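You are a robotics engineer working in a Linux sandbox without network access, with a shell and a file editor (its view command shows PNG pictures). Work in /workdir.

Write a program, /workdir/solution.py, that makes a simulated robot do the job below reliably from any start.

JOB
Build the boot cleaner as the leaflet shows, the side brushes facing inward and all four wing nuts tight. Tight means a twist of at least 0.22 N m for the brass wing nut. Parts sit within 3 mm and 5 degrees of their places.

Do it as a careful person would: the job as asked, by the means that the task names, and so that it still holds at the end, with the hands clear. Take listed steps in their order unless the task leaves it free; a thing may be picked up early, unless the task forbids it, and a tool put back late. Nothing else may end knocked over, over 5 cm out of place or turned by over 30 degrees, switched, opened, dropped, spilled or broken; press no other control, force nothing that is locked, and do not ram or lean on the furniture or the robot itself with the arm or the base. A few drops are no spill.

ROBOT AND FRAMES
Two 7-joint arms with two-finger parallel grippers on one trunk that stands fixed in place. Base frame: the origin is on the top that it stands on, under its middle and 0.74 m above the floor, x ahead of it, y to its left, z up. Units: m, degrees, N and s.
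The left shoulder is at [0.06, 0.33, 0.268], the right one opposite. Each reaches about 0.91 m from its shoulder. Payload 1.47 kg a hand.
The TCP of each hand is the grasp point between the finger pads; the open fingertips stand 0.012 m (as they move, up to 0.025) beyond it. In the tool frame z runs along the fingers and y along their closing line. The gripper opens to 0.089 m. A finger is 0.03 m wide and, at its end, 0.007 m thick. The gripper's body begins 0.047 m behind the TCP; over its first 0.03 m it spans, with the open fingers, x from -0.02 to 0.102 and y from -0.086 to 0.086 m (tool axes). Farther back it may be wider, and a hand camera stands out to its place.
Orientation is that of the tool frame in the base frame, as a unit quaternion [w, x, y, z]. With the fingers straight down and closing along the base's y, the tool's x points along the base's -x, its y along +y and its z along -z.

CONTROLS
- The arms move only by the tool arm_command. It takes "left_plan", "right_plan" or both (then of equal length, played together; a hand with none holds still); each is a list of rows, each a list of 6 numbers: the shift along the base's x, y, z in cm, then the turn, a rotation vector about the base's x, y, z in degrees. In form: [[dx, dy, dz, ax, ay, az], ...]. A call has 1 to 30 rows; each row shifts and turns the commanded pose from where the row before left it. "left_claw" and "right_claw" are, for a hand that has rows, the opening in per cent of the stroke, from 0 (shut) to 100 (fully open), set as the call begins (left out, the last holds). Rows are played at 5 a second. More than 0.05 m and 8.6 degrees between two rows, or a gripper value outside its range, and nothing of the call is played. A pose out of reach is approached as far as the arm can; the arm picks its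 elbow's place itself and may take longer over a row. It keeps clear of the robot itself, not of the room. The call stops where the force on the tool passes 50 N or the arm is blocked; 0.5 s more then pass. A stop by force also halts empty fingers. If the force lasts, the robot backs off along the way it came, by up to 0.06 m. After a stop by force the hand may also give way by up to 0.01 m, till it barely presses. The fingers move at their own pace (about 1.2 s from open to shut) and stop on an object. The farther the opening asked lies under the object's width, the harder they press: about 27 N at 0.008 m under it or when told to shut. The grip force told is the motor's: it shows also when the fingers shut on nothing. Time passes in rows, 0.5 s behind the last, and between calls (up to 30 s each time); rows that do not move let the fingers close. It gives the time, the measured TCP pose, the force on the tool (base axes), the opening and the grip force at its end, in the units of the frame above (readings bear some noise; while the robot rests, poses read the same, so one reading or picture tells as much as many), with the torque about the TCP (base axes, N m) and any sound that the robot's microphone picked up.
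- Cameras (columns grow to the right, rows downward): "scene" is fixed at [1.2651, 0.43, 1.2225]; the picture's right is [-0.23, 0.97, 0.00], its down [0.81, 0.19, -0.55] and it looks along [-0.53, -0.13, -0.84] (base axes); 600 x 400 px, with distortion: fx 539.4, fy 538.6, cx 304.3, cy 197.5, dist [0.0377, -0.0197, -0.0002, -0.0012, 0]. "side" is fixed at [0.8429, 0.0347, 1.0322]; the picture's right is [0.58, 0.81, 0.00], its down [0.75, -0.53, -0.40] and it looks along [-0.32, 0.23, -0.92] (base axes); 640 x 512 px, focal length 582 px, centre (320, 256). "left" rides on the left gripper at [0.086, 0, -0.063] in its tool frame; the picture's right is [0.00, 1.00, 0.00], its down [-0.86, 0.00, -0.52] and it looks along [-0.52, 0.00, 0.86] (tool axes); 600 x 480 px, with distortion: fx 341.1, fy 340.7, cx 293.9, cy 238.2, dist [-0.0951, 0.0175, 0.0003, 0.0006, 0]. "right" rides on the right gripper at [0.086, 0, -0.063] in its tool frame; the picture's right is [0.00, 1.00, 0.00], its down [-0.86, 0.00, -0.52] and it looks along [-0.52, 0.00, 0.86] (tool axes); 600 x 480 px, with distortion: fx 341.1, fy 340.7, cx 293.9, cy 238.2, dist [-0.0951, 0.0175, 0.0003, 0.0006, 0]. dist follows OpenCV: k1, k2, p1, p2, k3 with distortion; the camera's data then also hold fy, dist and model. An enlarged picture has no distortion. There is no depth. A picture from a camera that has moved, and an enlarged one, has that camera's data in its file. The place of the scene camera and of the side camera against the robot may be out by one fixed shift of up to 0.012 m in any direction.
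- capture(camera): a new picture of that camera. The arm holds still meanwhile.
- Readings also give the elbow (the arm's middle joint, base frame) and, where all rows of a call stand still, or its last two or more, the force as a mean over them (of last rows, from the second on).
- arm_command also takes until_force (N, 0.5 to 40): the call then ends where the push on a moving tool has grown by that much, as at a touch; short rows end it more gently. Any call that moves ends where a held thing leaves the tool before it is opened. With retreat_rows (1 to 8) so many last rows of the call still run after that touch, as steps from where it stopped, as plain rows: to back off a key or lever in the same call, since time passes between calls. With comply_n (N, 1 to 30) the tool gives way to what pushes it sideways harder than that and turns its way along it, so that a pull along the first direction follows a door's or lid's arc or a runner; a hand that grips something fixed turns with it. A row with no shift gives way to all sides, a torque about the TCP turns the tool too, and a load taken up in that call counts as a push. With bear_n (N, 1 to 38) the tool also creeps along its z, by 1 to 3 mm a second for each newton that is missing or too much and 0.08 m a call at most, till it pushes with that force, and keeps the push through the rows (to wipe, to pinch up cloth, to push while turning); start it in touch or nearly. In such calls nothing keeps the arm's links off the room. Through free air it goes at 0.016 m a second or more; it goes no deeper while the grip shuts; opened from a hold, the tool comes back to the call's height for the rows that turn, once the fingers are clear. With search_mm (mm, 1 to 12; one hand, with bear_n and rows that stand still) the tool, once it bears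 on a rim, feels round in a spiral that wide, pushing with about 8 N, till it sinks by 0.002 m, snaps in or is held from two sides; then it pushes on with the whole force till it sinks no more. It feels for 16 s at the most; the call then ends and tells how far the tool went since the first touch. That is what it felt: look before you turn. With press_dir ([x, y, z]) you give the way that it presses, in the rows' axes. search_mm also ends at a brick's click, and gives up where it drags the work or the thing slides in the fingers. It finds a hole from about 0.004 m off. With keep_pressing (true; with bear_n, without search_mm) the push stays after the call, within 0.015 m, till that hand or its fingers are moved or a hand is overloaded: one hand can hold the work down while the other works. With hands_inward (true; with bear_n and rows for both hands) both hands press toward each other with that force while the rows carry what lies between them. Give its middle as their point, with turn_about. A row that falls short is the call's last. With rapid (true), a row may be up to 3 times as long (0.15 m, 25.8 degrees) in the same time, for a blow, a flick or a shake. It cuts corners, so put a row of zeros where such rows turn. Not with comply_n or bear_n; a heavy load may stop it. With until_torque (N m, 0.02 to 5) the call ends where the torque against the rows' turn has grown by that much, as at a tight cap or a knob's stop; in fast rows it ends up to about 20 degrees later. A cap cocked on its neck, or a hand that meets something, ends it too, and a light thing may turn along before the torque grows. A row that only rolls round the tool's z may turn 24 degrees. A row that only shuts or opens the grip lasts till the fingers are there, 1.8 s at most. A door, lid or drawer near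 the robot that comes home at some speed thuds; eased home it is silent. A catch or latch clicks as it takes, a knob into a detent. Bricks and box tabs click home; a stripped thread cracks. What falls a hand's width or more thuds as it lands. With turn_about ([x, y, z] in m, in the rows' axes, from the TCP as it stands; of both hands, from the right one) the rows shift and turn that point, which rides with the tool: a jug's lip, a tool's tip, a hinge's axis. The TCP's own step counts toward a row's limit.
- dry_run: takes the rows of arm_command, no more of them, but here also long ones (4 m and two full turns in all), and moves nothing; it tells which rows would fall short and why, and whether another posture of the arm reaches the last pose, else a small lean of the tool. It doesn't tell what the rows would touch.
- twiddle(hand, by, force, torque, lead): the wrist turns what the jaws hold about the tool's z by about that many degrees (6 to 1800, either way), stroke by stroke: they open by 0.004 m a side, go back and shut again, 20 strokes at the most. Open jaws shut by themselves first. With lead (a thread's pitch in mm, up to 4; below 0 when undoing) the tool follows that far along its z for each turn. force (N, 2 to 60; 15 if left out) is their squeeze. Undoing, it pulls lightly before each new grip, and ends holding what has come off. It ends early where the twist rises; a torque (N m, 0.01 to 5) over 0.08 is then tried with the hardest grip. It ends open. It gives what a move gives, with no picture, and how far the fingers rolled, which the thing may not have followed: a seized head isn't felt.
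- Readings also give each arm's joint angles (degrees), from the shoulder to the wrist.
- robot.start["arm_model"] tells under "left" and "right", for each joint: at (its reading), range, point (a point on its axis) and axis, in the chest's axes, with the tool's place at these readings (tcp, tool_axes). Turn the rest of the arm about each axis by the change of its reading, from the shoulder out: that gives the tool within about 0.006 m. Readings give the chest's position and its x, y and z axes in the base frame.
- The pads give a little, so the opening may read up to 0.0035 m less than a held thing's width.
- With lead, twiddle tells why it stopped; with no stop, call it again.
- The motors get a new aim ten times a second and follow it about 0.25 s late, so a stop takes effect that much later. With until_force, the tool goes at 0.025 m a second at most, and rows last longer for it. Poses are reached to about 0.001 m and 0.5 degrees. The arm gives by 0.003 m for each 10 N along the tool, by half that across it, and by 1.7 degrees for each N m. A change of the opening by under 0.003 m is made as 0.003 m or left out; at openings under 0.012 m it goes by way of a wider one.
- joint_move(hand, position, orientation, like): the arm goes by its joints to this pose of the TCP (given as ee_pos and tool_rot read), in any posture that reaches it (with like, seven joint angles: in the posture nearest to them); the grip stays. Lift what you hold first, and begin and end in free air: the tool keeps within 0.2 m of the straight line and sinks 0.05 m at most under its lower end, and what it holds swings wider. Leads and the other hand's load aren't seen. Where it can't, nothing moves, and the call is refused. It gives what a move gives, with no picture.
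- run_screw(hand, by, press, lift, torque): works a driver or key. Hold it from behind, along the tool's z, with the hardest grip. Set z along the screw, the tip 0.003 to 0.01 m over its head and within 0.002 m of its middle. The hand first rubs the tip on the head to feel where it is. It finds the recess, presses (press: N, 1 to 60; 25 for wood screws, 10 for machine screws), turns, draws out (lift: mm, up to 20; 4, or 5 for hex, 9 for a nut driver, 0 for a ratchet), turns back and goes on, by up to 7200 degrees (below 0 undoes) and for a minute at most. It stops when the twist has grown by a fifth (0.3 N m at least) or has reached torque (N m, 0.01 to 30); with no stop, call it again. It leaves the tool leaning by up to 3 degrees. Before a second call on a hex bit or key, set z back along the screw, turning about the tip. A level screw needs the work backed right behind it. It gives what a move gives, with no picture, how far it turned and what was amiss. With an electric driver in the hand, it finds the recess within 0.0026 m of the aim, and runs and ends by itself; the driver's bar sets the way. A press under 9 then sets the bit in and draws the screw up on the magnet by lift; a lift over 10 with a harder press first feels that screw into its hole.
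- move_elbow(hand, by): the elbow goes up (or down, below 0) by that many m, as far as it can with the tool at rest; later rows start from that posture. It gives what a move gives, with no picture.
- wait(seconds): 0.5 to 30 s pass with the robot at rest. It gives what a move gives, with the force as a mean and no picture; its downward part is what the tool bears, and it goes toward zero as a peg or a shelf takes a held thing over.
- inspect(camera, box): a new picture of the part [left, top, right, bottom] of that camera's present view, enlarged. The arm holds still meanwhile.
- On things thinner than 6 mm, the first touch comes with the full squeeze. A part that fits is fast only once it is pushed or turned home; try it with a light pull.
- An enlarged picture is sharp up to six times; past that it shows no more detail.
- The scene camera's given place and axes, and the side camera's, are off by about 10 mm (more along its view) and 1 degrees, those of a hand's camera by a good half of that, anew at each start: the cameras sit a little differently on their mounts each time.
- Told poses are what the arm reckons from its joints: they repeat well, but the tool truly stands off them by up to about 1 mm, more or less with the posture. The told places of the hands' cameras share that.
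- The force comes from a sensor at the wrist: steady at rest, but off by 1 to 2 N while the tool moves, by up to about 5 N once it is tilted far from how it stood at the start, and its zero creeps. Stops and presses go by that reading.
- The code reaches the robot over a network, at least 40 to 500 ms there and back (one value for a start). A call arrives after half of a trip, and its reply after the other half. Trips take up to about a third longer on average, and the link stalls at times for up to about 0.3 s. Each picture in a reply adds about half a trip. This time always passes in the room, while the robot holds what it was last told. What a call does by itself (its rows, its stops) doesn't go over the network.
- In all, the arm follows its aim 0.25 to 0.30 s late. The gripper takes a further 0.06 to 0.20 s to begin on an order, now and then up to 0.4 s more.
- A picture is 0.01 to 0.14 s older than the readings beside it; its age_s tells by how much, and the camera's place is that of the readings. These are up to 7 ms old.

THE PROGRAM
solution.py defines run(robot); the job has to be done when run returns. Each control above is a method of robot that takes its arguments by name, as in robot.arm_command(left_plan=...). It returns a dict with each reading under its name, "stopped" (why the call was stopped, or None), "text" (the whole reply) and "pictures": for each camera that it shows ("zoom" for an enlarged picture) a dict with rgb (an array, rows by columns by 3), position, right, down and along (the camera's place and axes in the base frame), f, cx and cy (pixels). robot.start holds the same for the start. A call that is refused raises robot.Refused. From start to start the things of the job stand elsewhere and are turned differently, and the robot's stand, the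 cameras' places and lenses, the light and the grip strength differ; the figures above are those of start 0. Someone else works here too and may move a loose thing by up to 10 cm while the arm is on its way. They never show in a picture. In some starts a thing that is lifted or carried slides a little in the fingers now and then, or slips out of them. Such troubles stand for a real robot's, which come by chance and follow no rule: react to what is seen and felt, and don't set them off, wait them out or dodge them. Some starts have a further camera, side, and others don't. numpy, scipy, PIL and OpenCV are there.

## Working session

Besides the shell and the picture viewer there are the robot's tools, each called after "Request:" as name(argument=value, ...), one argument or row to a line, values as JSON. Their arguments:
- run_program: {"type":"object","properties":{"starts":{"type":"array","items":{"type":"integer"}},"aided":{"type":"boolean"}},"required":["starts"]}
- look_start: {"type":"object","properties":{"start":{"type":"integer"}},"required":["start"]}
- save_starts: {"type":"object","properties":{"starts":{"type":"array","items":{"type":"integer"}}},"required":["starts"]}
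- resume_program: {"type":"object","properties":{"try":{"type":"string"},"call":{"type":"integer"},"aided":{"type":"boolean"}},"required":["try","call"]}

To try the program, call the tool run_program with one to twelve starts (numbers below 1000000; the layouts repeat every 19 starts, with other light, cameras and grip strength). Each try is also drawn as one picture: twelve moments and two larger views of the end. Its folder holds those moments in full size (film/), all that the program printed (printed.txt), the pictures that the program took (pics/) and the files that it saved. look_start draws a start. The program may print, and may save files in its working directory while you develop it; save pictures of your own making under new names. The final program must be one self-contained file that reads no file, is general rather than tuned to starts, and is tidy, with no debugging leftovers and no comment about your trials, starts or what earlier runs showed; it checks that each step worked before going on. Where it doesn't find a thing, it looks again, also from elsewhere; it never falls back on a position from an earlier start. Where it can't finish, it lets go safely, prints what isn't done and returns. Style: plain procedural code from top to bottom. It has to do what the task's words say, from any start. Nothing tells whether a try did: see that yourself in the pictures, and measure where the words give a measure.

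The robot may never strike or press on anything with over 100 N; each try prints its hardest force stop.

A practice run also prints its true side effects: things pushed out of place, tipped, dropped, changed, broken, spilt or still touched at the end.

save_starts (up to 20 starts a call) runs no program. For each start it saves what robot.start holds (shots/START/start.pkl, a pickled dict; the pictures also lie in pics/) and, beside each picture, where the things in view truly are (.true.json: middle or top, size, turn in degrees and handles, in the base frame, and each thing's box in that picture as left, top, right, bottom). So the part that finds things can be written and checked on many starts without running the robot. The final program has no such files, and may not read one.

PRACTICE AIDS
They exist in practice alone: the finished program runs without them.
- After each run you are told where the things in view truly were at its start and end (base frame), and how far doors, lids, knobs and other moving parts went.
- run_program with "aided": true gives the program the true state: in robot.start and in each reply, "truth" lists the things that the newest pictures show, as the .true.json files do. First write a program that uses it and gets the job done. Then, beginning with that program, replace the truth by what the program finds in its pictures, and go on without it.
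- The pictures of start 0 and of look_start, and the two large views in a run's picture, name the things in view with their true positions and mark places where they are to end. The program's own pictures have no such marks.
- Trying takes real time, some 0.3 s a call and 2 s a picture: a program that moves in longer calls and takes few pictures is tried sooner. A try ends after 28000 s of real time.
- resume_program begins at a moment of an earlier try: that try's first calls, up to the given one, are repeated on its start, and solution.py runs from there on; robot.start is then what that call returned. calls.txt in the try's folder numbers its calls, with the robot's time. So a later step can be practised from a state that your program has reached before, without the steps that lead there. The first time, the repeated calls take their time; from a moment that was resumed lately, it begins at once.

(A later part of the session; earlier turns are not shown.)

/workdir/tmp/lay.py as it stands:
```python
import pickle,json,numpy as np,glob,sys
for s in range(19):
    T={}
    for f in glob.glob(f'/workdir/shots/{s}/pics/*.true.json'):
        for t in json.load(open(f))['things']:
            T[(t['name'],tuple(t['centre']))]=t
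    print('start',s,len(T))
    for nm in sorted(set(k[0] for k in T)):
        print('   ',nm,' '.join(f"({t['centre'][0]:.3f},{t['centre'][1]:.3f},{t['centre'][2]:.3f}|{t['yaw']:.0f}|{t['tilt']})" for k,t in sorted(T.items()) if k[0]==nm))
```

```bash
cd /workdir && cat src/g_plan.py src/h_handle.py src/i_nuts.py
```

```text
# ---------------------------------------------------------------- where the arm can go

def arm_at(angles):
    """Points and directions of the joint axes, and the tool's pose, at these joint angles."""
    arm, pose, points, axes = S["arm"], S["chest"], [], []
    for point, axis, turn in zip(arm["point"], arm["axis"], angles - arm["at"]):
        points.append(apply(pose, point))
        axes.append(pose[:3, :3] @ axis)
        rotation = spin(axis * turn)
        pose = pose @ frame(point - rotation @ point, rotation)
    return np.array(points), np.array(axes), pose @ frame(arm["tcp"], arm["tool_axes"].T)


def reachable(pose):
    """Whether the arm gets there with its elbow up, away from its limits and with its wrist clear."""
    wrist, moving = wrap(swing_and_yaw(pose)[1] - azimuth(pose)), [0, 1, 3, 4, 5, 6]
    angles = np.array([-azimuth(pose), 10, 0, 95, 0, 75, wrist])
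    for _ in range(16):
        points, axes, now = arm_at(angles)
        error = np.r_[pose[:3, 3] - now[:3, 3], 0.3 * np.radians(spin_of(pose @ inverse(now)))]
        if np.linalg.norm(error) < 0.001:
            links = np.vstack([np.linspace(points[3], points[4], 9), points[6], apply(pose, -0.245 * UP)])
            skin = (links[:, None] + 0.05 * BALL).reshape(-1, 3)
            return (np.all(np.abs([angles[4], angles[6], wrist]) < [140, 160, 160]) and 42 < angles[3] < 170
                    and 18 < angles[5] < 165 and clearance(skin, S["wide heights"]) > 0)
        slopes = np.c_[np.cross(axes, now[:3, 3] - points), 0.3 * axes][moving]
        step = np.degrees(np.linalg.solve(slopes @ slopes.T + 1e-4 * np.eye(6), slopes @ error))
        angles[moving] += step * min(1, 25 / np.abs(step).max())
    return False


def cells(points):
    """Columns and rows in the height maps, which lie along the plate's axes with a cell to the millimetre."""
    return apply(inverse(S["plate"]), points)[..., :2] * 1000 + 700


def read_map(chart, points):
    columns, rows = np.clip(cells(points).round().astype(int), 0, 1399).T
    return chart[rows, columns]


def clearance(points, heights):
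    return (points[:, 2] - read_map(heights, points)).min()


def map_heights():
    """Charts how high things stand, and how much free board there is round each place."""
    heights = np.zeros((1400, 1400), np.float32)
    pieces = [apply(S["plate"], piece["corners"]) for piece in FURNITURE]
    pieces += [RING * radius + [x, y, 0.2] for x, y, radius in ((0, 0, 0.045), (*S["shoulder"][:2], 0.075))]
    for kind, pose in known():
        pieces += [apply(pose, piece["corners"]) for piece in KINDS[kind]["solids"]]
    for corners in sorted(pieces, key=lambda corners: corners[:, 2].max()):
        fill(heights, cells(corners), float(corners[:, 2].max()))
    leaflet = np.s_[830:1100, 450:970]
    heights[leaflet] = np.maximum(heights[leaflet], np.minimum(np.arange(270)[:, None] * 0.002, 0.29))
    S["heights"], S["wide heights"] = morphed(heights, cv2.MORPH_DILATE, 3), morphed(heights, cv2.MORPH_DILATE, 17)
    S["room"] = cv2.distanceTransform((np.abs(heights - BOARD_Z) < 0.002).astype(np.uint8), cv2.DIST_L2, 3) / 1000


@functools.lru_cache(None)
def hand_cloud(millimetres):
    """Points that fill the hand at an opening."""
    return np.vstack([box[:3] + list(itertools.product(*[np.linspace(-half, half, int(half / 0.004) + 2) for half in box[3:]]))
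                      for box in hand_boxes(millimetres / 1000)])


def hand_gap(pose, width):
    return clearance(apply(pose, hand_cloud(round(1000 * width))), S["heights"])


def reach_of(pose):
    return np.hypot(*(pose[:2, 3] - S["shoulder"][:2]))


def bulk(held, width):
    """Points of the hand and of what it holds."""
    pieces = [apply(held["pose"], piece["edges"][::2, :3]) for piece in KINDS[held["kind"]]["solids"]] if held else []
    return np.vstack([hand_cloud(round(1000 * width)), *pieces])


def aloft(pose, held=None):
    """The pose lifted till the hand and what it holds pass over the studs; drawn in a little if far out."""
    inward = toward(azimuth(pose)) * np.clip(reach_of(pose) - 0.68, 0, 0.03)
    return frame(UP * (0.158 - apply(pose, bulk(held, 0.05))[:, 2].min()) - inward) @ pose


def workable(pose, held=None):
    return reachable(pose) and reachable(aloft(pose, held))


# ---------------------------------------------------------------- choosing grips and places

def tilt_of(pose):
    return 180 - lean_of(pose)


def open_seats(kind):
    taken = [part["seat"] for part in S["fitted"] if part["kind"] == kind]
    return [seat for seat in STEPS[kind] if seat not in taken]


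def seat_pose(seat):
    return S["plate"] @ flat(np.array(seat[:3]) / 1000, seat[3])


def seat_for(held):
    """The seat and the tool pose that put a held part in its place, or None if this grip won't do."""
    kind, best = held["kind"], None
    if not held["proper"]:
        return None
    for number, seat in enumerate(open_seats(kind)):
        for turn in HANDLING[kind]["turns"]:
            goal = seat_pose(seat) @ flat((0, 0, 0), turn) @ inverse(held["pose"])
            if kind == "wing nut":
                if tilt_of(goal) > 10 or np.linalg.norm(held["pose"][:3, 3] - UP * 0.033) > 0.009:
                    return None
                goal = frame((0, 0, 0), fingers_down(azimuth(goal) + 90))
                goal[:3, 3] = seat_pose(seat)[:3, 3] - apply(goal, held["pose"][:3, 3])
                return {"cost": 0, "seat": seat, "tool": goal, "drop": 0}
            drop = max(0, 0.001 - hand_gap(goal, held["width"] + 0.007))
            cost = 300 * drop + 10 * number + abs(wrap(swing_and_yaw(goal)[1] - azimuth(goal))) / 100
            if (tilt_of(goal) < 62 and drop <= HANDLING[kind]["drop"] and (not best or cost < best["cost"])
                    and workable(raised(goal, drop), held)):
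                best = {"cost": cost, "seat": seat, "tool": raised(goal, drop), "drop": drop}
    return best


def righted(held):
    """How to turn a held part so that it lands upright when let go; None if the hand is in the way."""
    kind = held["kind"]
    swing = swing_and_yaw(inverse(held["pose"]))[0]
    tilt = np.linalg.norm(swing)
    for lean in np.minimum(HANDLING[kind]["lean"] * np.array([0, 0.5, 1]), tilt):
        turn = spin(-swing * lean / (tilt + 1e-9))
        hand = laid(kind, turn, np.zeros(3), 0) @ inverse(held["pose"])
        if (tilt - lean < (70 if lean == HANDLING[kind]["lean"] else 45)
                and apply(hand, hand_cloud(round(1000 * held["width"]) + 14))[:, 2].min() > 0):
            return turn
    return None


def free_place(held, turn, drop):
    """A tool pose that sets a held part, so turned, on a free and handy part of the board."""
    kind = held["kind"]
    spots = apply(S["plate"], [[u, v, 0] for u in np.arange(-0.36, 0.37, 0.02) for v in np.arange(-0.16, 0.09, 0.02)])
    reach = np.hypot(*(spots - S["shoulder"])[:, :2].T)
    merit = (np.minimum(read_map(S["room"], spots), 0.055) - 0.3 * np.maximum(np.abs(reach - 0.53) - 0.1, 0)
             - 0.02 * np.linalg.norm(spots - tool()[:3, 3], axis=1))
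    outline = np.vstack([piece["edges"][::3, :3] for piece in KINDS[kind]["solids"]])
    lying_nut = kind == "wing nut" and lean_of(turn) > 45
    for spot in spots[np.argsort(-merit)[:60]]:
        parts = [laid(kind, spin(UP * yaw) @ turn, spot, BOARD_Z) for yaw in range(0, 360, 15)]
        facing = [heading(part[:3, 2]) if lying_nut else swing_and_yaw(part @ inverse(held["pose"]))[1] for part in parts]
        for number in np.argsort(np.abs(wrap(np.array(facing) - azimuth(parts[0])))):
            part = parts[number]
            if read_map(S["room"], apply(part, outline)).min() > 0.014:
                goal = part @ inverse(held["pose"])
                lift = max(0, -hand_gap(goal, held["width"] + 0.014))
                if lift <= drop and workable(raised(goal, lift), held):
                    return raised(goal, lift), raised(part, lift)
    return None


def grip_choices(kind, pose):
    """Ways of holding the hand to a part, the plainest first: cost, yaw, pitch, roll, shift, askew."""
    lying = lean_of(pose) > 45
    if kind == "wing nut":
        yaws = [(heading(pose[:3, 1]) + 90 + turn, 90 - abs(turn % 180 - 90)) for turn in range(0, 360, 15)]
    elif kind == "sleeve" and not lying:
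        yaws = [(heading(S["plate"][:3, 0]) + turn, 0) for turn in range(0, 360, 15)]
    else:
        yaws = [(heading(pose[:3, 2 * (kind == "sleeve")]) + turn, 0) for turn in (0, 180)]
    rolls = (0,) if kind in ("sleeve", "wing nut") else (0, 8, -8, 14, -14, 17, -17, 23, -23)
    choices = itertools.product(yaws, (0, 15, -15, 30, -30, 45), rolls, HANDLING[kind]["shifts"])
    return sorted((abs(pitch) / 4 + abs(roll) + abs(shift) / 3 + min(askew, 105 - askew) / 3 * (askew > 0)
                   + (wrap(yaw - azimuth(pose)) / 80) ** 2, yaw, pitch, roll, shift / 1000, askew > 0)
                  for (yaw, askew), pitch, roll, shift in choices)


def grip_on(kind, pose, yaw, pitch, roll, shift, askew):
    """The grip with the hand so turned and as deep as there is room for; None if it would not hold."""
    handling, model = HANDLING[kind], KINDS[kind]
    turn = spin(toward(yaw) * roll) @ fingers_down(yaw, pitch)
    points = apply(pose, np.vstack([piece["edges"][:, :3] for piece in model["solids"]]))
    across = points @ turn[:, 1]
    width, upright = np.ptp(across), lean_of(pose) < 45
    if width > 0.07:
        return None
    spot = middle_of(kind, pose) if askew or roll else apply(pose, np.array(handling["point"]) / 1000)
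    spot = spot + toward(yaw) * shift
    tips = apply(frame((0, 0, 0), turn), [[x, y, 0] for x in (-0.015, 0.015) for y in (-width / 2, width / 2)])
    depth = handling["depth"] / 1000 if upright and not (askew or roll) else 0.016
    hand = frame(spot + turn[:, 2] * ((depth + tips[:, 2].min()) / -turn[2, 2] - tip_length(width)), turn)
    hand[:3, 3] += turn[:, 1] * ((across.min() + across.max()) / 2 - hand[:3, 3] @ turn[:, 1])
    options = []
    for extra, spare in ((0, 0.014), (3, 0.008)):
        gap = hand_gap(hand, width + spare) - tip_length(width) + tip_length(width + spare)
        options.append((extra + 1500 * max(0, 0.0012 - gap), max(0, 0.0012 - gap), spare))
    cost, lift, spare = min(options)
    hand = raised(hand, lift)
    local = apply(inverse(hand), points)
    padded = local[(np.abs(local[:, 0]) < 0.0125) & (local[:, 2] < tip_length(width) - 0.0025), 1]
    if len(padded) < 4 or max(padded.min() - local[:, 1].min(), local[:, 1].max() - padded.max()) > 0.001 + abs(roll) / 4000:
        return None
    hand = hand @ frame(Y * (padded.min() + padded.max()) / 2)
    return {"kind": kind, "cost": cost, "tool": hand, "pose": inverse(hand) @ pose, "width": np.ptp(padded),
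            "opening": width + spare, "proper": not (askew or roll), "lay": pose[:3, :3]}


def choose_grip(kind, pose):
    """The best grip: one that leads straight to the seat, else one that rights the part, else one that fetches it."""
    map_heights()
    best, least = None, 400
    floor = 60 * (kind == "wing nut" and lean_of(pose) > 45)
    for cost, *choice in grip_choices(kind, pose):
        if cost + floor >= least:
            break
        held = grip_on(kind, pose, *choice)
        if not held or cost + held["cost"] + (floor if held["proper"] else 150) >= least or not workable(held["tool"]):
            continue
        plan = seat_for(held)
        rights = held["proper"] and lean_of(pose) > 45 and righted(held) is not None
        cost += held["cost"] + (plan["cost"] % 10 if plan else 60 if rights else 150)
        if cost < least:
            best, least = held, cost
    return best


def view_of(point):
    """A pose from which the camera looks down on a point."""
    yaw = azimuth(frame(point))
    for back, tilt in itertools.product((0.06, 0.03, 0.09, 0, 0.12, -0.03, 0.16), (20, 10, 30, 0, 40)):
        pose = frame([*(point - back * toward(yaw))[:2], 0.19], fingers_down(yaw, tilt))
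        if reachable(pose):
            return pose
    return None


# ---------------------------------------------------------------- looking round

def capture(camera="left"):
    return prepared(call("capture", camera=camera)["pictures"][camera])


def look():
    return add_evidence(capture())


def over_plate(u, v, z, yaw, tilt=0):
    return frame([*apply(S["plate"], [u, v, 0])[:2], z], fingers_down(heading(S["plate"][:3, 0]) + yaw, tilt))


def capture_from(pose):
    glide(pose)
    raise_elbow()
    return capture()


def find_plate():
    """Finds the base plate with the hand's camera, starting where the room's camera shows it."""
    S["plate"] = spot_plate(capture("scene"))
    views = [over_plate(0, -0.03, 0.36, 90)] if S["plate"] is not None else []
    views += [frame([*(S["shoulder"] + 0.45 * toward(yaw))[:2], 0.38], fingers_down(yaw, 25)) for yaw in (0, -30, 30, -60)]
    for view in views:
        picture = capture_from(view)
        S["plate"] = spot_plate(picture)
        if S["plate"] is not None:
            return picture
    return None


def calibrate():
    """Measures the plate and the camera's mount from several sides, and notes the parts that lie round."""
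    for height in (0.2, 0.23):
        first = find_plate()
        if first is None:
            return False
        close = [capture_from(over_plate(0, 0, height, yaw)) for yaw in (90, 0, -90)]
        wide = [capture_from(over_plate(u, -0.04, 0.3, -90, 20)) for u in (0.26, 0, -0.27)]
        S["plate"], share = fit_edges([first, *close, *wide], "plate", S["plate"], S["plate"], [30, 30, 1, 0, 0, 3],
                                      [25, 14, 8, 4, 3, 2, 2, 1.5, 1, 1, 0.7], mount_give=[10, 10, 10, 1.5, 1.5, 1.5])
        if share > 0.25:
            S["wood"] = wood_tone(wide[1])
            for picture in wide:
                take_stock(add_evidence(picture))
            return True
        S["mount"] = np.zeros(6)
        glide(at_height(tool(), 0.36))
    return False


def search(kind):
    """Looks over the bench again, from ever other places, till a part of this kind shows."""
    for _ in range(len(LOOKOUTS)):
        S["lookout"] = (S["lookout"] + 1) % len(LOOKOUTS)
        view = over_plate(*LOOKOUTS[S["lookout"]])
        if reachable(view):
            travel(view, width=STROKE)
            take_stock(look())
            if any(part["kind"] == kind for part in S["loose"]):
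                return True
    return False


LOOKOUTS = ([(u, -0.06, 0.28, -90, 20) for u in (-0.27, 0, 0.26)] + [(u, 0.02, 0.24, -45, 20) for u in (0.28, 0.05, -0.2)]
            + [(u, -0.1, 0.22, -90, 25) for u in (-0.36, -0.18, 0, 0.18)] + [(u, 0, 0.22, 45) for u in (0.25, 0, -0.25)])


# ---------------------------------------------------------------- carrying

def travel(goal, held=None, width=None):
    """Takes the hand to a pose: up, across over whatever stands between, and down."""
    points = bulk(held, max(opening(), width or 0))
    start, over = aloft(tool(), held), aloft(goal, held)
    heights = np.maximum(S["wide heights"], 0.05)
    way = between(start, over, np.linspace(0, 1, 40), S["reply"]["left_joint angles"][6])
    level = max(pose[2, 3] - clearance(apply(pose, points), heights) for pose in way) + 0.02
    if tool()[2, 3] < level - 0.005 and not glide(at_height(start, level), gently=bool(held)):
        return False
    if not glide(at_height(over, max(level, goal[2, 3])), width, gently=bool(held)):
        return False
    raise_elbow()
    return lower(goal, held)


def lower(goal, held=None, force=6):
    """Goes down to a pose, briskly through free air and by feel near things; tells whether nothing was met."""
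    margin = 0.012 - clearance(apply(goal, bulk(held, opening())), S["wide heights"])
    free = raised(goal, max(margin, 0))
    if tool()[2, 3] > free[2, 3] + 0.003 or margin <= 0:
        if not glide(free):
            return False
    return margin <= 0 or glide(goal, until_force=force)


def settle(goal):
    """Trims the tool's place sideways till the readings agree with a pose."""
    for _ in range(3):
        error = (goal - tool())[:2, 3]
        if np.linalg.norm(error) < 0.0004:
            return
        glide(frame([*(-0.25 * error), 0]) @ goal)


def sink(z, force):
    """Goes straight down toward a height till something holds the tool up; returns how far above it stays."""
    for _ in range(5):
        before = tool()[2, 3]
        depth = 100 * (z - before)
        count = int(abs(depth) / 4.5) + 1
        reply = call("arm_command", left_plan=[[0.0, 0.0, depth / count, 0.0, 0.0, 0.0]] * count, until_force=force)
        if not reply["stopped"] or before - tool()[2, 3] < 0.001:
            break
    return tool()[2, 3] - z


def rise(height):
    return glide(raised(tool(), height), gently=True)


def squeezing():
    return S["reply"]["left_gripper_force"] > 8 and opening() > 0.003


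def squared(held):
    """The pose of a part in the hand once the pads have turned it flat against them and centred it."""
    pose, kind = held["pose"], held["kind"]
    if held["proper"] and kind != "sleeve":
        axis = max([*pose[:3, :3].T, *-pose[:3, :3].T], key=lambda axis: axis[1])
        middle = middle_of(kind, pose)
        pose = frame(middle, spin(np.degrees(np.cross(axis, Y)))) @ frame(-middle) @ pose
    return frame(-Y * middle_of(kind, pose)[1]) @ pose


def still_held(held):
    """Looks at the part in the hand and corrects where it sits; tells whether it is still there."""
    if not squeezing():
        return False
    picture, kind = look(), held["kind"]
    pose = tool() @ held["pose"]
    slid = [fit_colours([picture], kind, raised(pose, -drop), tool(), [2, 0, 2, 0, 3, 0]) for drop in (0, 0.008, 0.02)]
    slid = max(slid, key=lambda other: clarity(picture, kind, other))
    if clarity(picture, kind, slid) > clarity(picture, kind, pose) + 0.2:
        if kind != "wing nut":
            slid = fit_edges([picture], kind, slid, tool(), [3, 0, 3, 0, 3, 0], [3, 2, 1.2, 0.8])[0]
        held["pose"] = inverse(tool()) @ slid
    return squeezing()


def above_grip(held):
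    """The pose over a grip from which the part is looked at once more."""
    lowest = apply(held["tool"], hand_cloud(round(1000 * held["opening"])))[:, 2].min()
    top = apply(held["tool"] @ held["pose"], KINDS[held["kind"]]["corners"])[:, 2].max()
    return raised(held["tool"], max(0.066, top + 0.02) - lowest)


def pick(part):
    """Looks at a part from above and from close by, and takes it; returns how it is held, or None."""
    kind, middle = part["kind"], middle_of(part["kind"], part["pose"])
    view = view_of(middle)
    if view is None or not travel(view, width=STROKE):
        return None
    top = look()
    take_stock(top)
    near = [other for other in S["loose"] if other["kind"] == kind
            and np.linalg.norm(middle_of(kind, other["pose"]) - middle) < 0.03]
    part = min(near, key=lambda other: np.linalg.norm(middle_of(kind, other["pose"]) - middle), default=None)
    held = part and choose_grip(kind, part["pose"])
    if not held or not travel(above_grip(held), width=held["opening"]):
        return None
    close = look()
    pose = located([top, close], part)
    if min(clarity(picture, kind, pose) for picture in (top, close)) < 0.15:
        S["loose"] = [other for other in S["loose"] if other is not part]
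        take_stock(close)
        return None
    part["pose"] = pose
    held = choose_grip(kind, pose)
    if not held or not travel(above_grip(held), width=held["opening"]):
        return None
    lower(held["tool"])
    if tool()[2, 3] < held["tool"][2, 3] + 0.003:
        grip(held["width"] - 0.009)
        if not held["proper"] and not squeezing():
            grip(0.005)
        if squeezing() and (abs(opening() - held["width"]) < 0.004 or not held["proper"]):
            S["loose"] = [other for other in S["loose"] if other is not part]
            map_heights()
            held.update(pose=inverse(tool()) @ pose, width=opening())
            held["pose"] = squared(held)
            glide(above_grip(dict(held, tool=tool())), gently=True)
            return held
        grip(held["opening"])
    glide(above_grip(held))
    return None


def let_go(held, spare):
    grip(held["width"] + spare)
    rise(0.05)


def put_down(held):
    """Sets a held part on a free part of the board, upright if the grip allows it."""
    kind, turn = held["kind"], righted(held) if held["proper"] else None
    place = free_place(held, turn, 0.002) if turn is not None else None
    upright = bool(place)
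    place = place or free_place(held, held["lay"], 0.01)
    if place:
        travel(raised(place[0], 0.02), held)
    sink(place[0][2, 3] - 0.004 if place else 0.02, 3)
    pose = tool() @ held["pose"]
    if squeezing():
        turn = spin(UP * (heading(pose[:3, 1]) - 90)) if upright else pose[:3, :3]
        S["loose"].append({"kind": kind, "pose": laid(kind, turn, middle_of(kind, pose), ground_at(pose[:3, 3]))})
        map_heights()
    let_go(held, 0.014)


# ---------------------------------------------------------------- putting parts in their seats

def offer(held):
    """Lowers a held part onto its pins or studs; returns the plan that got it there, or None."""
    kind = held["kind"]
    lead = HANDLING[kind]["lead"]
    for shift in [0 * X, 0 * X] + [0.0016 * toward(yaw) for yaw in (0, 180, 90, 270)]:
        plan = seat_for(held)
        if not plan or not travel(raised(plan["tool"], lead - plan["drop"] + 0.005), held):
            return None
        before = held["pose"]
        if not still_held(held):
            return None
        if held["pose"] is not before:
            continue
        goal = frame(shift) @ plan["tool"]
        settle(goal if False else at_height(goal, tool()[2, 3]))
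        left = sink(goal[2, 3] - 0.003, 4) - 0.003 + plan["drop"]
        if not squeezing():
            return None
        if kind == "wing nut" and left < lead - 0.0015:
            return plan
        if left < lead - 0.005:
            sink(goal[2, 3] - 0.003, 10)
            return plan
        rise(0.008)
    return None


def seated(kind, seat):
    """Looks whether a part sits in its place."""
    travel(aloft(tool()), width=0.06)
    picture, pose = look(), seat_pose(seat)
    if kind == "wing nut":
        pose = flat(pose[:3, 3], swing_and_yaw(tool())[1])
    found = fit_colours([picture], kind, pose, np.eye(4), [0, 0, 2, 0, 0, 0])
    return clarity(picture, kind, found) > 0.15 and abs(found[2, 3] - pose[2, 3]) < 0.006


def fit(held):
    """Puts a held part in its seat or, failing that, down on the board."""
    kind = held["kind"]
    plan = still_held(held) and seat_for(held) and offer(held)
    if plan and kind == "wing nut" and not run_down(held, plan):
        plan = None
    if not plan:
        if squeezing():
            put_down(held)
        return
    yaw = swing_and_yaw(tool())[1]
    grip(held["width"] + (0.014 if kind == "wing nut" else 0.007))
    pose = flat(seat_pose(plan["seat"])[:3, 3], yaw) if kind == "wing nut" else seat_pose(plan["seat"])
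    glide(aloft(tool()))
    if seated(kind, plan["seat"]) or True:
        S["fitted"].append({"kind": kind, "pose": pose, "seat": plan["seat"]})
        map_heights()


def carry_out(kind):
    """One step of the leaflet: fills every seat of a kind."""
    tried = []
    for _ in range(8 * len(STEPS[kind])):
        if not open_seats(kind):
            break
        if not any(part["kind"] == kind for part in S["loose"]) and not search(kind):
            break
        part = min((part for part in S["loose"] if part["kind"] == kind), key=lambda part: (
            sum(np.linalg.norm(part["pose"][:3, 3] - place) < 0.03 for place in tried), lean_of(part["pose"]) > 45,
            np.linalg.norm((part["pose"] - S["plate"])[:3, 3])))
        tried.append(part["pose"][:3, 3])
        held = pick(part)
        if held:
            tried.pop()
            fit(held)
    return not open_seats(kind)


# ---------------------------------------------------------------- screwing the nuts on

def stroke(axis, z, angle, width, count=8, **options):
    """Sets the fingers, then rolls the hand about a stud while it moves over the stud and to a height."""
    shift = 100 * (np.array([*axis[:2], z]) - tool()[:3, 3]) / count
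    rows = [[0.0] * 6] * 3 + [[*shift.tolist(), 0.0, 0.0, angle / count]] * count
    return call("arm_command", left_plan=rows, left_claw=claw(width), **options)["stopped"]


def run_down(held, plan):
    """Spins a nut that rests on its stud down onto the rail, half a turn at a time; tells whether it got there."""
    stud, width = seat_pose(plan["seat"])[:3, 3], held["width"]
    about = (stud - tool()[:3, 3]) * [1, 1, 0]
    call("arm_command", left_plan=[[0.0, 0.0, 0.0, 0.0, 0.0, -7.5]] * 24, bear_n=4, until_torque=0.2, turn_about=about.tolist())
    z, lowest = tool()[2, 3], plan["tool"][2, 3] - 0.002
    for _ in range(24):
        back = wrap(azimuth(tool()) - swing_and_yaw(tool())[1])
        stroke(stud, z, 180, width + 0.014)
        z = max(z - 0.000625, lowest)
        if stroke(stud, z, -180, width - 0.009, until_torque=0.15):
            return squeezing()
    return False


def twist():
    return S["reply"]["left_moment"][2]


def tighten(nut):
    """Takes a nut across its boss, where the wings can't slip, and turns it tight; tells whether it is."""
    stud = nut["pose"][:3, 3]
    yaw = azimuth(nut["pose"]) + (heading(nut["pose"][:3, 1]) - azimuth(nut["pose"]) + 50) % 180 - 50
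    goal = frame(stud + UP * (0.004 + tip_length(0.017)), fingers_down(yaw))
    travel(raised(goal, 0.025), width=0.03)
    settle(raised(goal, 0.025))
    if sink(goal[2, 3], 5) > 0.003:
        rise(0.04)
        return False
    idle = twist()
    grip(0.007)
    for _ in range(3):
        call("arm_command", left_plan=[[0.0, 0.0, 0.0, 0.0, 0.0, -3.0]] * 30, until_torque=0.55)
        if twist() - idle > 0.3 or S["reply"]["left_joint angles"][6] < -70:
            break
    tight = squeezing() and twist() - idle > 0.3
    nut["pose"] = flat(stud, swing_and_yaw(tool())[1] + 90)
    grip(0.03)
    rise(0.04)
    return tight


# ---------------------------------------------------------------- the job

def build():
    """Works through the leaflet; returns what is left undone."""
    if not calibrate():
        return "everything: the base plate was not found"
    for kind in STEPS:
        if not carry_out(kind):
            return f"{len(open_seats(kind))} x {kind} and the steps after it"
    slack = [nut for nut in S["fitted"] if nut["kind"] == "wing nut"]
    for _ in range(4):
        slack = [nut for nut in slack if not tighten(nut)]
    return f"{len(slack)} x tightening a wing nut" if slack else None


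def run(robot):
    start = robot.start
    arm = {name: np.array(value, float) for name, value in start["arm_model"]["left"].items()}
    chest = frame(start["chest position"], np.array(start["chest axes"]).T)
    S.update(robot=robot, reply=start, arm=arm, chest=chest, shoulder=apply(chest, arm["point"][0]),
             mount=np.zeros(6), fitted=[], loose=[], lookout=-1)
    park_right_arm()
    glide(at_height(tool(), 0.38))
    undone = build()
    glide(at_height(tool(), 0.3))
    print(f"Not done: {undone}." if undone else "The boot cleaner is built and its wing nuts are tight.")
```

```bash
cd /workdir && cat dev/hooks.py dev/rl.py dev/data.py dev/lay.py tmp/t18.py tmp/v1.py tmp/v2.py; ls runs
```

```text
# ======== DEV HOOKS
import pickle as _pk, sys as _sys, copy as _cp, traceback as _tb, time as _tm
_L = {"pics": [], "ev": [], "n": 0, "truth": []}
_f = open("dev.txt", "w")
np.set_printoptions(precision=1, suppress=True, linewidth=200)
def _log(*a):
    print(f"[{_L['n']} {S['reply']['time_s']:.0f}]", *a, file=_f); _f.flush()
def _uv(p): return apply(inverse(S["plate"]), p) * 1e3 if S.get("plate") is not None else p * 1e3
def _stack(): 
    f = _sys._getframe(2); o = []
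    while f:
        if f.f_code.co_name not in ("w", "run", "build", "carry_out", "_run", "call", "<listcomp>") and "S" in f.f_globals: o.append(f.f_code.co_name)
        f = f.f_back
    return o
_call = call
def call(control, **a):
    _L["n"] += 1
    try: r = _call(control, **a)
    except Exception as e:
        _log("REFUSED", control, str(e)[:200], _stack()); raise
    if r.get("stopped"):
        t = r["stopped"]; t = "touch" if "as much as was asked" in t else "torque" if "torque grew" in t else "STOP " + t[:110]
        _log("   ", t, _stack()[:3], _uv(tool()[:3, 3]), "F", S["reply"]["left_ft_force"], "M", S["reply"]["left_moment"][2])
    if control == "capture":
        _L["truth"] = r.get("truth") or []
        _L["pics"].append(dict(n=_L["n"], cam=a["camera"], stack=_stack(), tool=tool(), opening=opening(), truth=_L["truth"], q=S["reply"]["left_joint angles"],
            S=_cp.deepcopy({k: S.get(k) for k in ("mount", "plate", "wood", "loose", "fitted")}), held=_cp.deepcopy(_L.get("held"))))
    return r
def _tp(t):
    n=t['name']; c=np.array(t['centre']); y=t['yaw']
    return {'spacer sleeve':'sleeve','brass wing nut':'wing nut'}.get(n,n),c,y,t['tilt']
def _err(kind, pose):
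    T = [x for x in map(_tp, _L["truth"]) if x[0] == kind]
    if not T: return ""
    m = middle_of(kind, pose); _, c, y, t = min(T, key=lambda x: np.linalg.norm(x[1] - m))
    return f"err {(m-c)*1e3} yaw {(heading(pose[:3,1])-y+90)%180-90:.1f} lean {lean_of(pose):.0f}/{t}"
def _hook(name, show):
    fn = globals()[name]
    def w(*a, **k):
        if name in ("fit", "still_held"): _L["held"] = a[0]
        r = fn(*a, **k)
        if name == "fit": _L["held"] = None
        try:
            t = show(r, *a)
            if t is not None: _log(name, t)
        except Exception as e: _log("hook", name, repr(e))
        return r
    globals()[name] = w
def _h(h): return h and f"tilt {tilt_of(h['tool']):.0f} yaw {wrap(swing_and_yaw(h['tool'])[1]-azimuth(h['tool'])):.0f} w {h['width']*1e3:.1f} proper {h['proper']} at {h['pose'][:3,3]*1e3}"
_hook("calibrate", lambda r: f"{r} {S['mount']} " + " ".join(f"{p['kind'][:2]}{_uv(p['pose'][:3,3])[:2].round()}" for p in S["loose"]))
_hook("search", lambda r, k: f"{k} {r}")
_hook("located", lambda r, pics, part: f"{part['kind']} {_uv(middle_of(part['kind'], r))} {_err(part['kind'], r)} clar {[round(float(clarity(p, part['kind'], r)),2) for p in pics]}")
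_hook("pick", lambda r, part: f"{part['kind']} {_uv(part['pose'][:3,3])} -> {_h(r)} F {S['reply']['left_gripper_force']}")
_hook("still_held", lambda r, h: f"{r} {h['pose'][:3,3]*1e3} {_err(h['kind'], tool() @ h['pose'])} o {opening()}")
_hook("sink", lambda r, z, f: f"left {r*1e3:.1f} at {_uv(tool()[:3,3])}")
_hook("offer", lambda r, h: r and f"{r['seat']} drop {r['drop']*1e3:.0f}" or "FAILED")
_hook("put_down", lambda r, h: f"{h['kind']} {_uv(tool()[:3,3])} tilt {tilt_of(tool()):.0f}")
_hook("seated", lambda r, k, s: f"{r} {k} {_err(k, seat_pose(s))}")
_hook("run_down", lambda r, h, p: f"{r} z {(tool()[2,3]-p['tool'][2,3])*1e3:.1f} M {twist()}")
_hook("tighten", lambda r, n: f"{r}")
_hook("stroke", lambda r, ax, z, an, *a: f"{(tool()[:3,3]-[*ax[:2],z])*1e3} z {z*1e3:.1f} o {opening()} M {twist()} F {S['reply']['left_ft_force']}" if an < 0 else None)
_run = run
def run(robot):
    try: _run(robot)
    except Exception: print(_tb.format_exc()[-700:]); print(_tb.format_exc(), file=_f)
    _pk.dump(_L["pics"], open("log.pkl", "wb")); _f.close()
    print("calls", _L["n"], "time", S["reply"]["time_s"], "cpu", round(_tm.process_time()))
"""loader for hook logs"""
import pickle,glob,json,cv2,numpy as np,sys,time
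from data import source,montage,overlay,evim
exec(source('abcdefghi')); g=globals(); np.set_printoptions(precision=1,suppress=True,linewidth=200)
_st=pickle.load(open('/workdir/shots/0/start.pkl','rb'))
S.update(arm={k:np.array(v,float) for k,v in _st['arm_model']['left'].items()},chest=frame(_st['chest position'],np.array(_st['chest axes']).T),shoulder=np.array([.06,.33,.268]))
def entries(pat):
    for f in sorted(glob.glob(f'/workdir/runs/{pat}/log.pkl')):
        L=pickle.load(open(f,'rb')); d=f[:-8]; names=sorted((x[:-4] for x in glob.glob(d+'/pics/*.png') if not x.split('/')[-1].startswith('000')),key=lambda x:int(x.split('/')[-1].split('_')[0]))
        for i,e in enumerate(L): e['dir']=d; e['file']=names[i]; e['run']=d.split('/')[-1]; e['prev']=L[i-1]; e['last']=L[-1]; e['all']=L; yield e
def load(e,ev=True):
    b=e['file']; p=json.load(open(b+'.json')); p['rgb']=cv2.imread(b+'.png')[:,:,::-1].copy()
    S.update({k:v for k,v in e['S'].items()})
    if S.get('wood') is None: S.update({k:e['last']['S'][k] for k in('mount','wood','plate')})
    R=Rotation.from_matrix(e['tool'][:3,:3]).as_quat()
    S['reply']={'left_ee_pos':e['tool'][:3,3],'left_tool_rot':[R[3],*R[:3]],'left_opening':e['opening'],'left_gripper_force':25,'left_joint angles':e['q']}
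    q=prepared(p); q['rgb']=np.clip(np.exp(q['tones'])-15,0,255).astype(np.uint8); q['e']=e
    return add_evidence(q) if ev else q
def get(run,n): return [e for e in entries(run) if e['n']==n][0]
def label(im,t): im=np.ascontiguousarray(im); cv2.putText(im,t,(4,16),0,.55,(255,0,0),2); return im
def truths(e,kind): return [t for t in e['truth'] if {'spacer sleeve':'sleeve','brass wing nut':'wing nut'}.get(t['name'],t['name'])==kind]
def uv(p): return apply(inverse(S['plate']),p)*1e3
import pickle,glob,cv2,numpy as np
def logs(pat='01[45]_start*'):
    for f in sorted(glob.glob(f'/workdir/runs/{pat}/log.pkl')):
        L=pickle.load(open(f,'rb'))
        for e in L:
            if 'png' in e: e['pic']['rgb']=cv2.imdecode(np.frombuffer(e.pop('png'),np.uint8),1)[:,:,::-1].copy()
        yield f.split('/')[-2],L
def montage(ims,n,out,size=(600,480)):
    ims=[cv2.resize(i,size,interpolation=cv2.INTER_AREA) for i in ims]
    while len(ims)%n: ims.append(0*ims[0])
    cv2.imwrite(out,np.vstack([np.hstack(ims[i:i+n]) for i in range(0,len(ims),n)])[:,:,::-1])
def source(parts='abcdef'):
    import glob
    return ''.join(open(f).read() for f in sorted(glob.glob('/workdir/src/*.py')) if f.split('/')[-1][0] in parts)
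def mkpic(g,e):
    R=g['Rotation'].from_matrix(e['tool'][:3,:3]).as_quat()
    g['S']['reply']={'left_ee_pos':e['tool'][:3,3],'left_tool_rot':[R[3],*R[:3]],'left_opening':e['opening']}
    p=g['prepared'](e['pic']); p['rgb']=np.clip(np.exp(p['tones'])-15,0,255).astype(np.uint8); p['tag']=e['tag']; p['truth']=e.get('truth'); return p
def overlay(g,p,items,im=None,col=(255,0,0),others=()):
    im=p['rgb'].copy() if im is None else im
    for kind,pose in items:
        E=g['visible_edges'](p,kind,pose,others)
        for q in g['project'](p,g['apply'](pose,E[:,:3])): cv2.circle(im,(int(q[0]*16),int(q[1]*16)),8,col,-1,cv2.LINE_AA,4)
    return im
def truth_pose(g,t):
    flat,frame,spin=g['flat'],g['frame'],g['spin']; n=t['name']; c=np.array(t['centre']); y=t['yaw']
    if n=='sole brush': return n,flat(c,y-90)@frame((0,0,-0.021))
    if n=='side brush': return n,flat(c,y-90)@frame((0,-0.014,-0.02))
    if n=='top rail': return n,flat(c,y-90)@frame((0,0,-0.0045))
    if n=='spacer sleeve': return 'sleeve',flat(c,0)@frame((0,0,0),spin([0,t['tilt'],0]))@frame((0,0,-0.025))
    if t['tilt']<45: return 'wing nut',flat(c,y-90)@frame((0,0,-0.0106))
    return 'wing nut',flat(c,y-90)@frame((0,0,0),spin([0,90,0]))@frame((0,0,-0.0106))
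def evim(p):
    e=p['colours']; im=np.zeros(e.shape[:2]+(3,))
    for c,col in enumerate([(120,90,40),(200,80,0),(60,60,255),(0,255,0),(255,255,0),(255,255,255)]):
        im+=np.clip(e[...,c:c+1],0,1)*col
    im[p['clear']==0]=(70,0,70); return np.clip(im,0,255).astype(np.uint8)
import json,glob,numpy as np
def layout(s):
    T={}
    for f in glob.glob(f'/workdir/shots/{s}/pics/*.true.json'):
        for t in json.load(open(f))['things']: T[(t['name'],tuple(t['centre']))]=t
    T=list(T.values()); r=[t for t in T if t['name']=='top rail']
    d=np.array(r[0]['centre'][:2])-r[1]['centre'][:2]; d*=np.sign(d[0]); a=np.arctan2(d[1],d[0])
    u=np.array([np.cos(a),np.sin(a)]); v=np.array([-u[1],u[0]])
    c=np.mean([t['centre'][:2] for t in r],0)-0.0145*v
    return T,c,np.degrees(a),u,v
if __name__=='__main__':
  for s in range(19):
    T,c,a,u,v=layout(s); o=f'{s} c({c[0]:.3f},{c[1]:.3f}) a{a:.0f}'
    for nm,k in(('brass wing nut','N'),('spacer sleeve','S'),('sole brush','B'),('side brush','D'),('top rail','R')):
        o+=' '+k
        for t in sorted([t for t in T if t['name']==nm],key=lambda t:t['centre'][0]+t['centre'][1]):
            p=np.array(t['centre'][:2])-c; U,V=p@u*1e3,p@v*1e3; r=np.hypot(t['centre'][0]-.06,t['centre'][1]-.33); y=(t['yaw']-a+180)%360-180
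            if k=='N': o+=f"({U:.0f},{V:.0f},z{t['centre'][2]*1e3:.0f},y{y:.0f},t{t['tilt']},r{r*100:.0f})"
            elif k=='S': o+=f"({U:.0f},{V:.0f})"+(f"t{t['tilt']}" if t['tilt'] else '')
            elif abs(V-14)>4 or abs((y+90)%180-90)>2 or t['tilt']: o+=f"({U:.0f},{V:.0f},y{y:.0f})"+(f"t{t['tilt']}" if t['tilt'] else '')
            elif k=='D': o+=f"[{U:.0f},y{y:.0f}]"
    print(o)
# detection from scratch in logged top/survey views
import sys; sys.path.insert(0,'/workdir/dev')
from rl import *
np.set_printoptions(precision=2)
St={}; ims=[]; t0=time.time(); N=0
for e in entries(sys.argv[1]):
    if e['cam']!='left' or e['tool'][2,3]<0.18 or 'still_held' in e['stack'] or 'seated' in e['stack'] or 'find_plate' in e['stack'] or ('calibrate' in e['stack'] and e['tool'][2,3]<0.28): continue
    if e['n']>int(sys.argv[3]) or e['n']<int(sys.argv[2]): continue
    p=load(e); S['loose']=[]; S['dbg']=[]; take_stock(p); N+=1; bad=False
    seats=[middle_of(q['kind'],q['pose']) for q in S['fitted']]
    for kind,col,f,c,l,whole in S['dbg']:
        if not whole: continue
        T=truths(e,kind); d,t=min([(np.linalg.norm(middle_of(kind,f)-t['centre']),t) for t in T],key=lambda x:x[0],default=(1,None))
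        le=lean_of(f); le=min(le,180-le) if kind in('sleeve','side brush','top rail') else le
        k='false' if d>0.025 else 'turn' if abs(le-t['tilt'])>25 or d>0.008 else 'true'
        ok=any(q['pose'] is f for q in S['loose'])
        St.setdefault((kind,col,k),[]).append((c,l))
        if ok and k!='true': print(e['run'],e['n'],k,kind,col,uv(middle_of(kind,f)).round(),round(c,2),round(l,2),round(le),t and t['tilt'],round(d*1e3)); bad=True
    for kind in STEPS:
        for t in truths(e,kind):
            c=np.array(t['centre'])
            if np.linalg.norm((c-p['pose'][:3,3])[:2])<0.13 and in_view(p,project(p,c),90) and p['clear'][tuple(project(p,c)[::-1].astype(int))] and min([np.linalg.norm(c-s) for s in seats]+[np.linalg.norm(c-middle_of(kind,q['pose'])) for q in S['loose'] if q['kind']==kind]+[1])>0.025: print(e['run'],e['n'],'MISS',kind,uv(c).round(),t['tilt']); bad=True
    if bad: ims+=[label(overlay(g,p,[(q['kind'],q['pose']) for q in S['loose']]),str(e['n'])),evim(p)]
print(N,'pics',(time.time()-t0)/N,'s each')
for k,v in sorted(St.items()): v=np.array(v); print(k,len(v),'col',np.percentile(v[:,0],[0,10,50,90,100]),'lin',np.percentile(v[:,1],[0,10,50,90,100]))
if ims: montage(ims[:12],4,sys.argv[4],(480,384))
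import sys; sys.path.insert(0,'/workdir/dev')
from rl import *
ims=[]
for n in (34,176,181,266,356,362,414,442,580,561):
    e=get('016_start0',n); p=load(e); h=e['held']
    im=overlay(g,p,[(h['kind'],e['tool']@h['pose'])]) if h else p['rgb']
    ims+=[label(im,str(n)),evim(p)]
montage(ims,4,'tmp/a.png',(480,384))
import sys; sys.path.insert(0,'/workdir/dev')
from rl import *
ims=[]
def show(run,n):
    e=get(run,n); p=load(e); h=e['held']
    im=overlay(g,p,[(q['kind'],q['pose']) for q in S['loose']]+([(h['kind'],e['tool']@h['pose'])] if h and 'still_held' in e['stack'] else []))
    ims.append(label(im,run[-3:]+' '+str(n)))
show('016_start6',100)
for e in entries('016_start1'):
    if 'search' in e['stack'] and any(t['tilt']>45 for t in truths(e,'sleeve')) and len(ims)<4: show('016_start1',e['n']); print(e['n'],[t for t in truths(e,'sleeve') if t['tilt']>45])
show('016_start1',141); show('016_start12',546)
montage(ims,3,'tmp/a.png',(600,480))
002_start2
003_start2
004_start2
005_start2
006_start2
007_start2
008_start2
009_start2
010_start2
011_start2
012_start2
013_start2
014_start20
014_start21
014_start22
014_start23
015_start24
015_start26
015_start27
015_start30
015_start32
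015_start33
015_start34
015_start35
015_start36
015_start37
016_start0
016_start1
016_start12
016_start6
```

View /workdir/start0/pics/000_side.png

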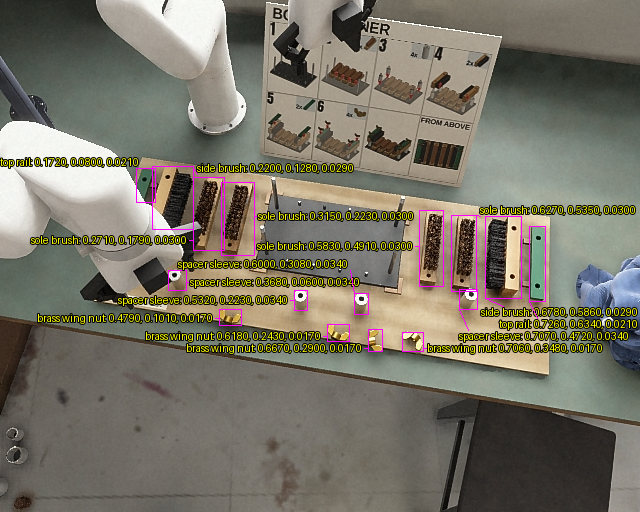

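```bash
cd /workdir && for s in 1 6; do echo == $s; grep -n -B6 -A4 "left the tool" runs/016_start$s/dev.txt | cut -c1-200; done; grep -h "still_held" runs/016_start*/dev.txt | grep -i sleeve | head -3; grep -n "left the tool" -B3 -A2 runs/016_start{1,6}/calls.txt | cut -c1-260
```

```text
== 1
65-[223 276] sink left 12.7 at [-117.1   50.    64.9]
66-[223 276] offer (-118, 50, 0, 0) drop 19
67-[228 281] seated True sleeve err [-0.4 -1.  -0.6] yaw 68.0 lean 0/0
68-[234 288] located sleeve [ 259.8 -132.6   15.6] err [-1.1 -0.2 -2. ] yaw 71.3 lean 0/0 clar [0.74, 0.87]
69-[240 298] pick sleeve [ 259.7 -132.6   -7.4] -> tilt 15 yaw 7 w 21.5 proper True at [-6.   0.1 38.9] F 27.6
70-[241 298] still_held True [-6.   0.1 38.9] err [-1.2 -0.9 -3. ] yaw 71.3 lean 0/0 o 0.0215
71:[242 301]     STOP stopped in row 7 (left hand): the held thing left the tool; the commanded pose is now the measured one ['glide', 'travel', 'offer'] [ 232.4 -112.7  171.7] F [-0.1, -0.5, -0.2] M 
72-[242 301] offer FAILED
73-[250 312] located sleeve [-326.  -119.3   17.2] err [-2.   0.3 -0.4] yaw 48.7 lean 1/0 clar [0.79, 0.91]
74-[257 324] pick sleeve [-325.  -119.7   -7.4] -> tilt 0 yaw -2 w 21.5 proper True at [ 0.2  0.2 37. ] F 27.9
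75-[258 324] still_held True [ 0.2  0.2 37. ] err [-1.   0.8 -1. ] yaw 48.7 lean 1/0 o 0.0215
== 6
9-[42 57] sink left 2.9 at [-24.9   0.1  29.7]
10-[42 57] offer (-25, 0, 0, 90) drop 0
11-[47 63] seated True sole brush err [-0.4  0.3  0.1] yaw 0.0 lean 0/0
12-[55 70] located sole brush [-190.2   15.6   12.1] err [-0.2  0.5 -0.9] yaw -0.0 lean 0/0 clar [0.77, 0.76]
13-[62 80] pick sole brush [-190.2   15.6   -8.9] -> tilt 0 yaw -11 w 30.0 proper True at [-15.4   0.   29.5] F 27.5
14-[63 80] still_held True [-15.4   0.   29.5] err [-0.9  0.8 -1.1] yaw -0.2 lean 0/0 o 0.03
15:[65 85]     STOP stopped in row 6 (left hand): the held thing left the tool; the commanded pose is now the measured one ['glide', 'travel', 'offer'] [-86.5  -6.5 160.9] F [0.0, -0.1, 0.0] M 0.0
16-[65 85] offer FAILED
17-[71 94] located sole brush [251.4  15.3  13.4] err [-0.9 -0.3  0.5] yaw 0.3 lean 0/0 clar [0.57, 0.74]
18-[77 102] pick sole brush [250.3  15.   -8.1] -> tilt 0 yaw -62 w 30.0 proper True at [-0.5  0.  29.9] F 23.9
19-[78 102] still_held True [-0.5  0.  29.9] err [-0.2 -0.1  1. ] yaw 0.5 lean 1/0 o 0.03
```

```bash
cd /workdir && python dev/lay.py | cut -c1-330
```

```text
0 c(0.459,0.347) a45 N(-160,-188,z17,y174,t90,r48)(39,-186,z17,y162,t90,r56)(107,-187,z17,y110,t90,r61)(175,-174,z17,y-32,t90,r65) S(-267,-138)(-36,-139)(72,-127)(264,-87) B D[-324,y0][324,y-180] R
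1 c(0.530,0.347) a45 N(-148,-163,z17,y59,t90,r52)(-42,-203,z8,y-110,t90,r60)(12,-204,z9,y97,t90,r63)(62,-181,z17,y53,t90,r65) S(-326,-121)(-258,-104)(190,-110)(260,-133) B D[-324,y0][324,y-180] R
2 c(0.530,0.347) a45 N(-310,-162,z17,y-5,t90,r48)(-214,-188,z17,y-2,t90,r52)(-140,-147,z17,y120,t90,r51)(197,-142,z17,y6,t90,r71) S(-212,-135)(-58,-128)(-6,-117)(284,-87) B D[-324,y0](307,-150,y92) R
3 c(0.530,0.347) a45 N(-192,-179,z17,y128,t90,r52)(67,-171,z17,y2,t90,r64)(233,-173,z17,y158,t90,r76)(284,-159,z17,y120,t90,r79) S(-278,-138)(-81,-121)(170,-130)(247,-97) B(-267,70,y3) D[-324,y0](320,72,y-170) R
4 c(0.459,0.347) a45 N(-317,-188,z17,y76,t90,r46)(-164,-183,z17,y-16,t90,r47)(-101,-198,z10,y-168,t78,r51)(-10,-171,z17,y133,t90,r52) S(-279,-94)(108,-125)(190,-121)(293,-89) B(-192,38,y-174) D[-324,y0][324,y-180] R
5 c(0.530,0.347) a45 N(-343,-150,z17,y154,t90,r47)(-120,-140,z20,y0,t0,r51)(-45,-209,z8,y-83,t90,r61)(10,-191,z17,y46,t90,r62) S(-180,-138)(-64,-121)(73,-138)(281,-97) B D[-324,y0][324,y-180] R
6 c(0.424,0.312) a45 N(-96,-158,z17,y88,t90,r45)(15,-192,z17,y136,t90,r53)(120,-190,z17,y104,t90,r59)(297,-114,z17,y116,t90,r66) S(-169,-121)(-16,-138)(204,-96)(250,-121) B D[-324,y0][324,y-180] R
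7 c(0.530,0.347) a45 N(-268,-170,z17,y-116,t90,r50)(-151,-171,z17,y-50,t90,r53)(-66,-192,z17,y140,t90,r58)(1,-217,z11,y-172,t0,r64) S(-315,-119)(-259,-107)(113,-126)(289,-98) B D[-324,y0][324,y-180] R
8 c(0.530,0.347) a45 N(-362,-145,z17,y-43,t90,r47)(67,-193,z17,y-103,t90,r66)(134,-181,z17,y-62,t90,r69)(226,-193,z17,y60,t90,r77) S(-283,-94)(81,-133)(169,-133)(288,-88) B D[-324,y0](308,103,y179) R
9 c(0.530,0.347) a45 N(-268,-173,z17,y-107,t90,r50)(-16,-183,z17,y-82,t90,r60)(109,-191,z17,y9,t90,r68)(192,-150,z17,y159,t90,r71) S(-324,-140)(-231,-108)(187,-100)(250,-121) B D(-316,-5,y6)[324,y-180] R
10 c(0.530,0.347) a45 N(-151,-157,z17,y-21,t90,r52)(47,-150,z17,y-33,t90,r61)(123,-186,z17,y163,t90,r69)(303,-137,z17,y-103,t90,r79) S(-305,-127)(-228,-100)(104,-109)(234,-99) B D[-324,y0][324,y-180] R
11 c(0.459,0.347) a45 N(-389,-104,z17,y175,t90,r39)(-225,-179,z17,y-180,t90,r46)(64,-158,z17,y-10,t90,r56)(161,-187,z17,y-62,t90,r65) S(-324,-133)(-114,-129)(-14,-127)(173,-101) B(-177,-58,y-8) D[-324,y0][324,y-180] R
12 c(0.530,0.347) a45 N(-317,-167,z17,y144,t90,r49)(-70,-181,z17,y49,t90,r57)(32,-204,z9,y124,t90,r65)(198,-175,z17,y168,t90,r73) S(-98,-111)(-26,-123)(91,-121)(142,-121) B(-209,-21,y-179) D[-324,y0](320,-97,y-178) R
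13 c(0.530,0.347) a45 N(-367,-133,z17,y-90,t90,r45)(-136,-212,z11,y-159,t0,r57)(-14,-152,z17,y75,t90,r58)(115,-159,z17,y24,t90,r66) S(-287,-104)(-73,-139)(76,-111)(250,-121) B(-196,-44,y-172) D[-324,y0][324,y-180] R
14 c(0.459,0.347) a45 N(-382,-114,z17,y-94,t90,r39)(-297,-193,z17,y132,t90,r46)(47,-177,z17,y70,t90,r56)(361,-101,z17,y123,t90,r75) S(-259,-109)(-147,-110)(190,-121)(269,-101) B D[-324,y0][324,y-180] R
15 c(0.530,0.347) a45 N(-322,-167,z17,y177,t90,r49)(-63,-198,z10,y-166,t79,r59)(3,-161,z17,y90,t90,r59)(154,-208,z11,y-144,t0,r73) S(-318,-100)(-228,-92)(11,-109)(164,-89) B D[-324,y0](330,96,y178) R
16 c(0.459,0.347) a45 N(-142,-166,z17,y150,t90,r46)(-40,-189,z17,y66,t90,r53)(93,-183,z17,y93,t90,r60)(184,-181,z17,y28,t90,r66) S(-324,-110)(-238,-124)(211,-102)(250,-121) B(-191,34,y172) D[-324,y0](310,-192,y-95) R
17 c(0.495,0.382) a45 N(-404,-101,z17,y-35,t90,r38)(-170,-190,z17,y-58,t90,r49)(-34,-164,z17,y-82,t90,r53)(122,-213,z8,y-52,t90,r67) S(-314,-135)(-190,-120)(167,-130)(181,-87) B D[-325,y0](321,89,y-178) R
18 c(0.459,0.347) a45 N(-226,-200,z10,y-169,t80,r48)(-162,-167,z17,y44,t90,r46)(-56,-190,z17,y-52,t90,r52)(316,-152,z17,y134,t90,r74) S(-314,-117)(-197,-101)(157,-106)(209,-109) B D[-324,y0](322,91,y-172) R
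```

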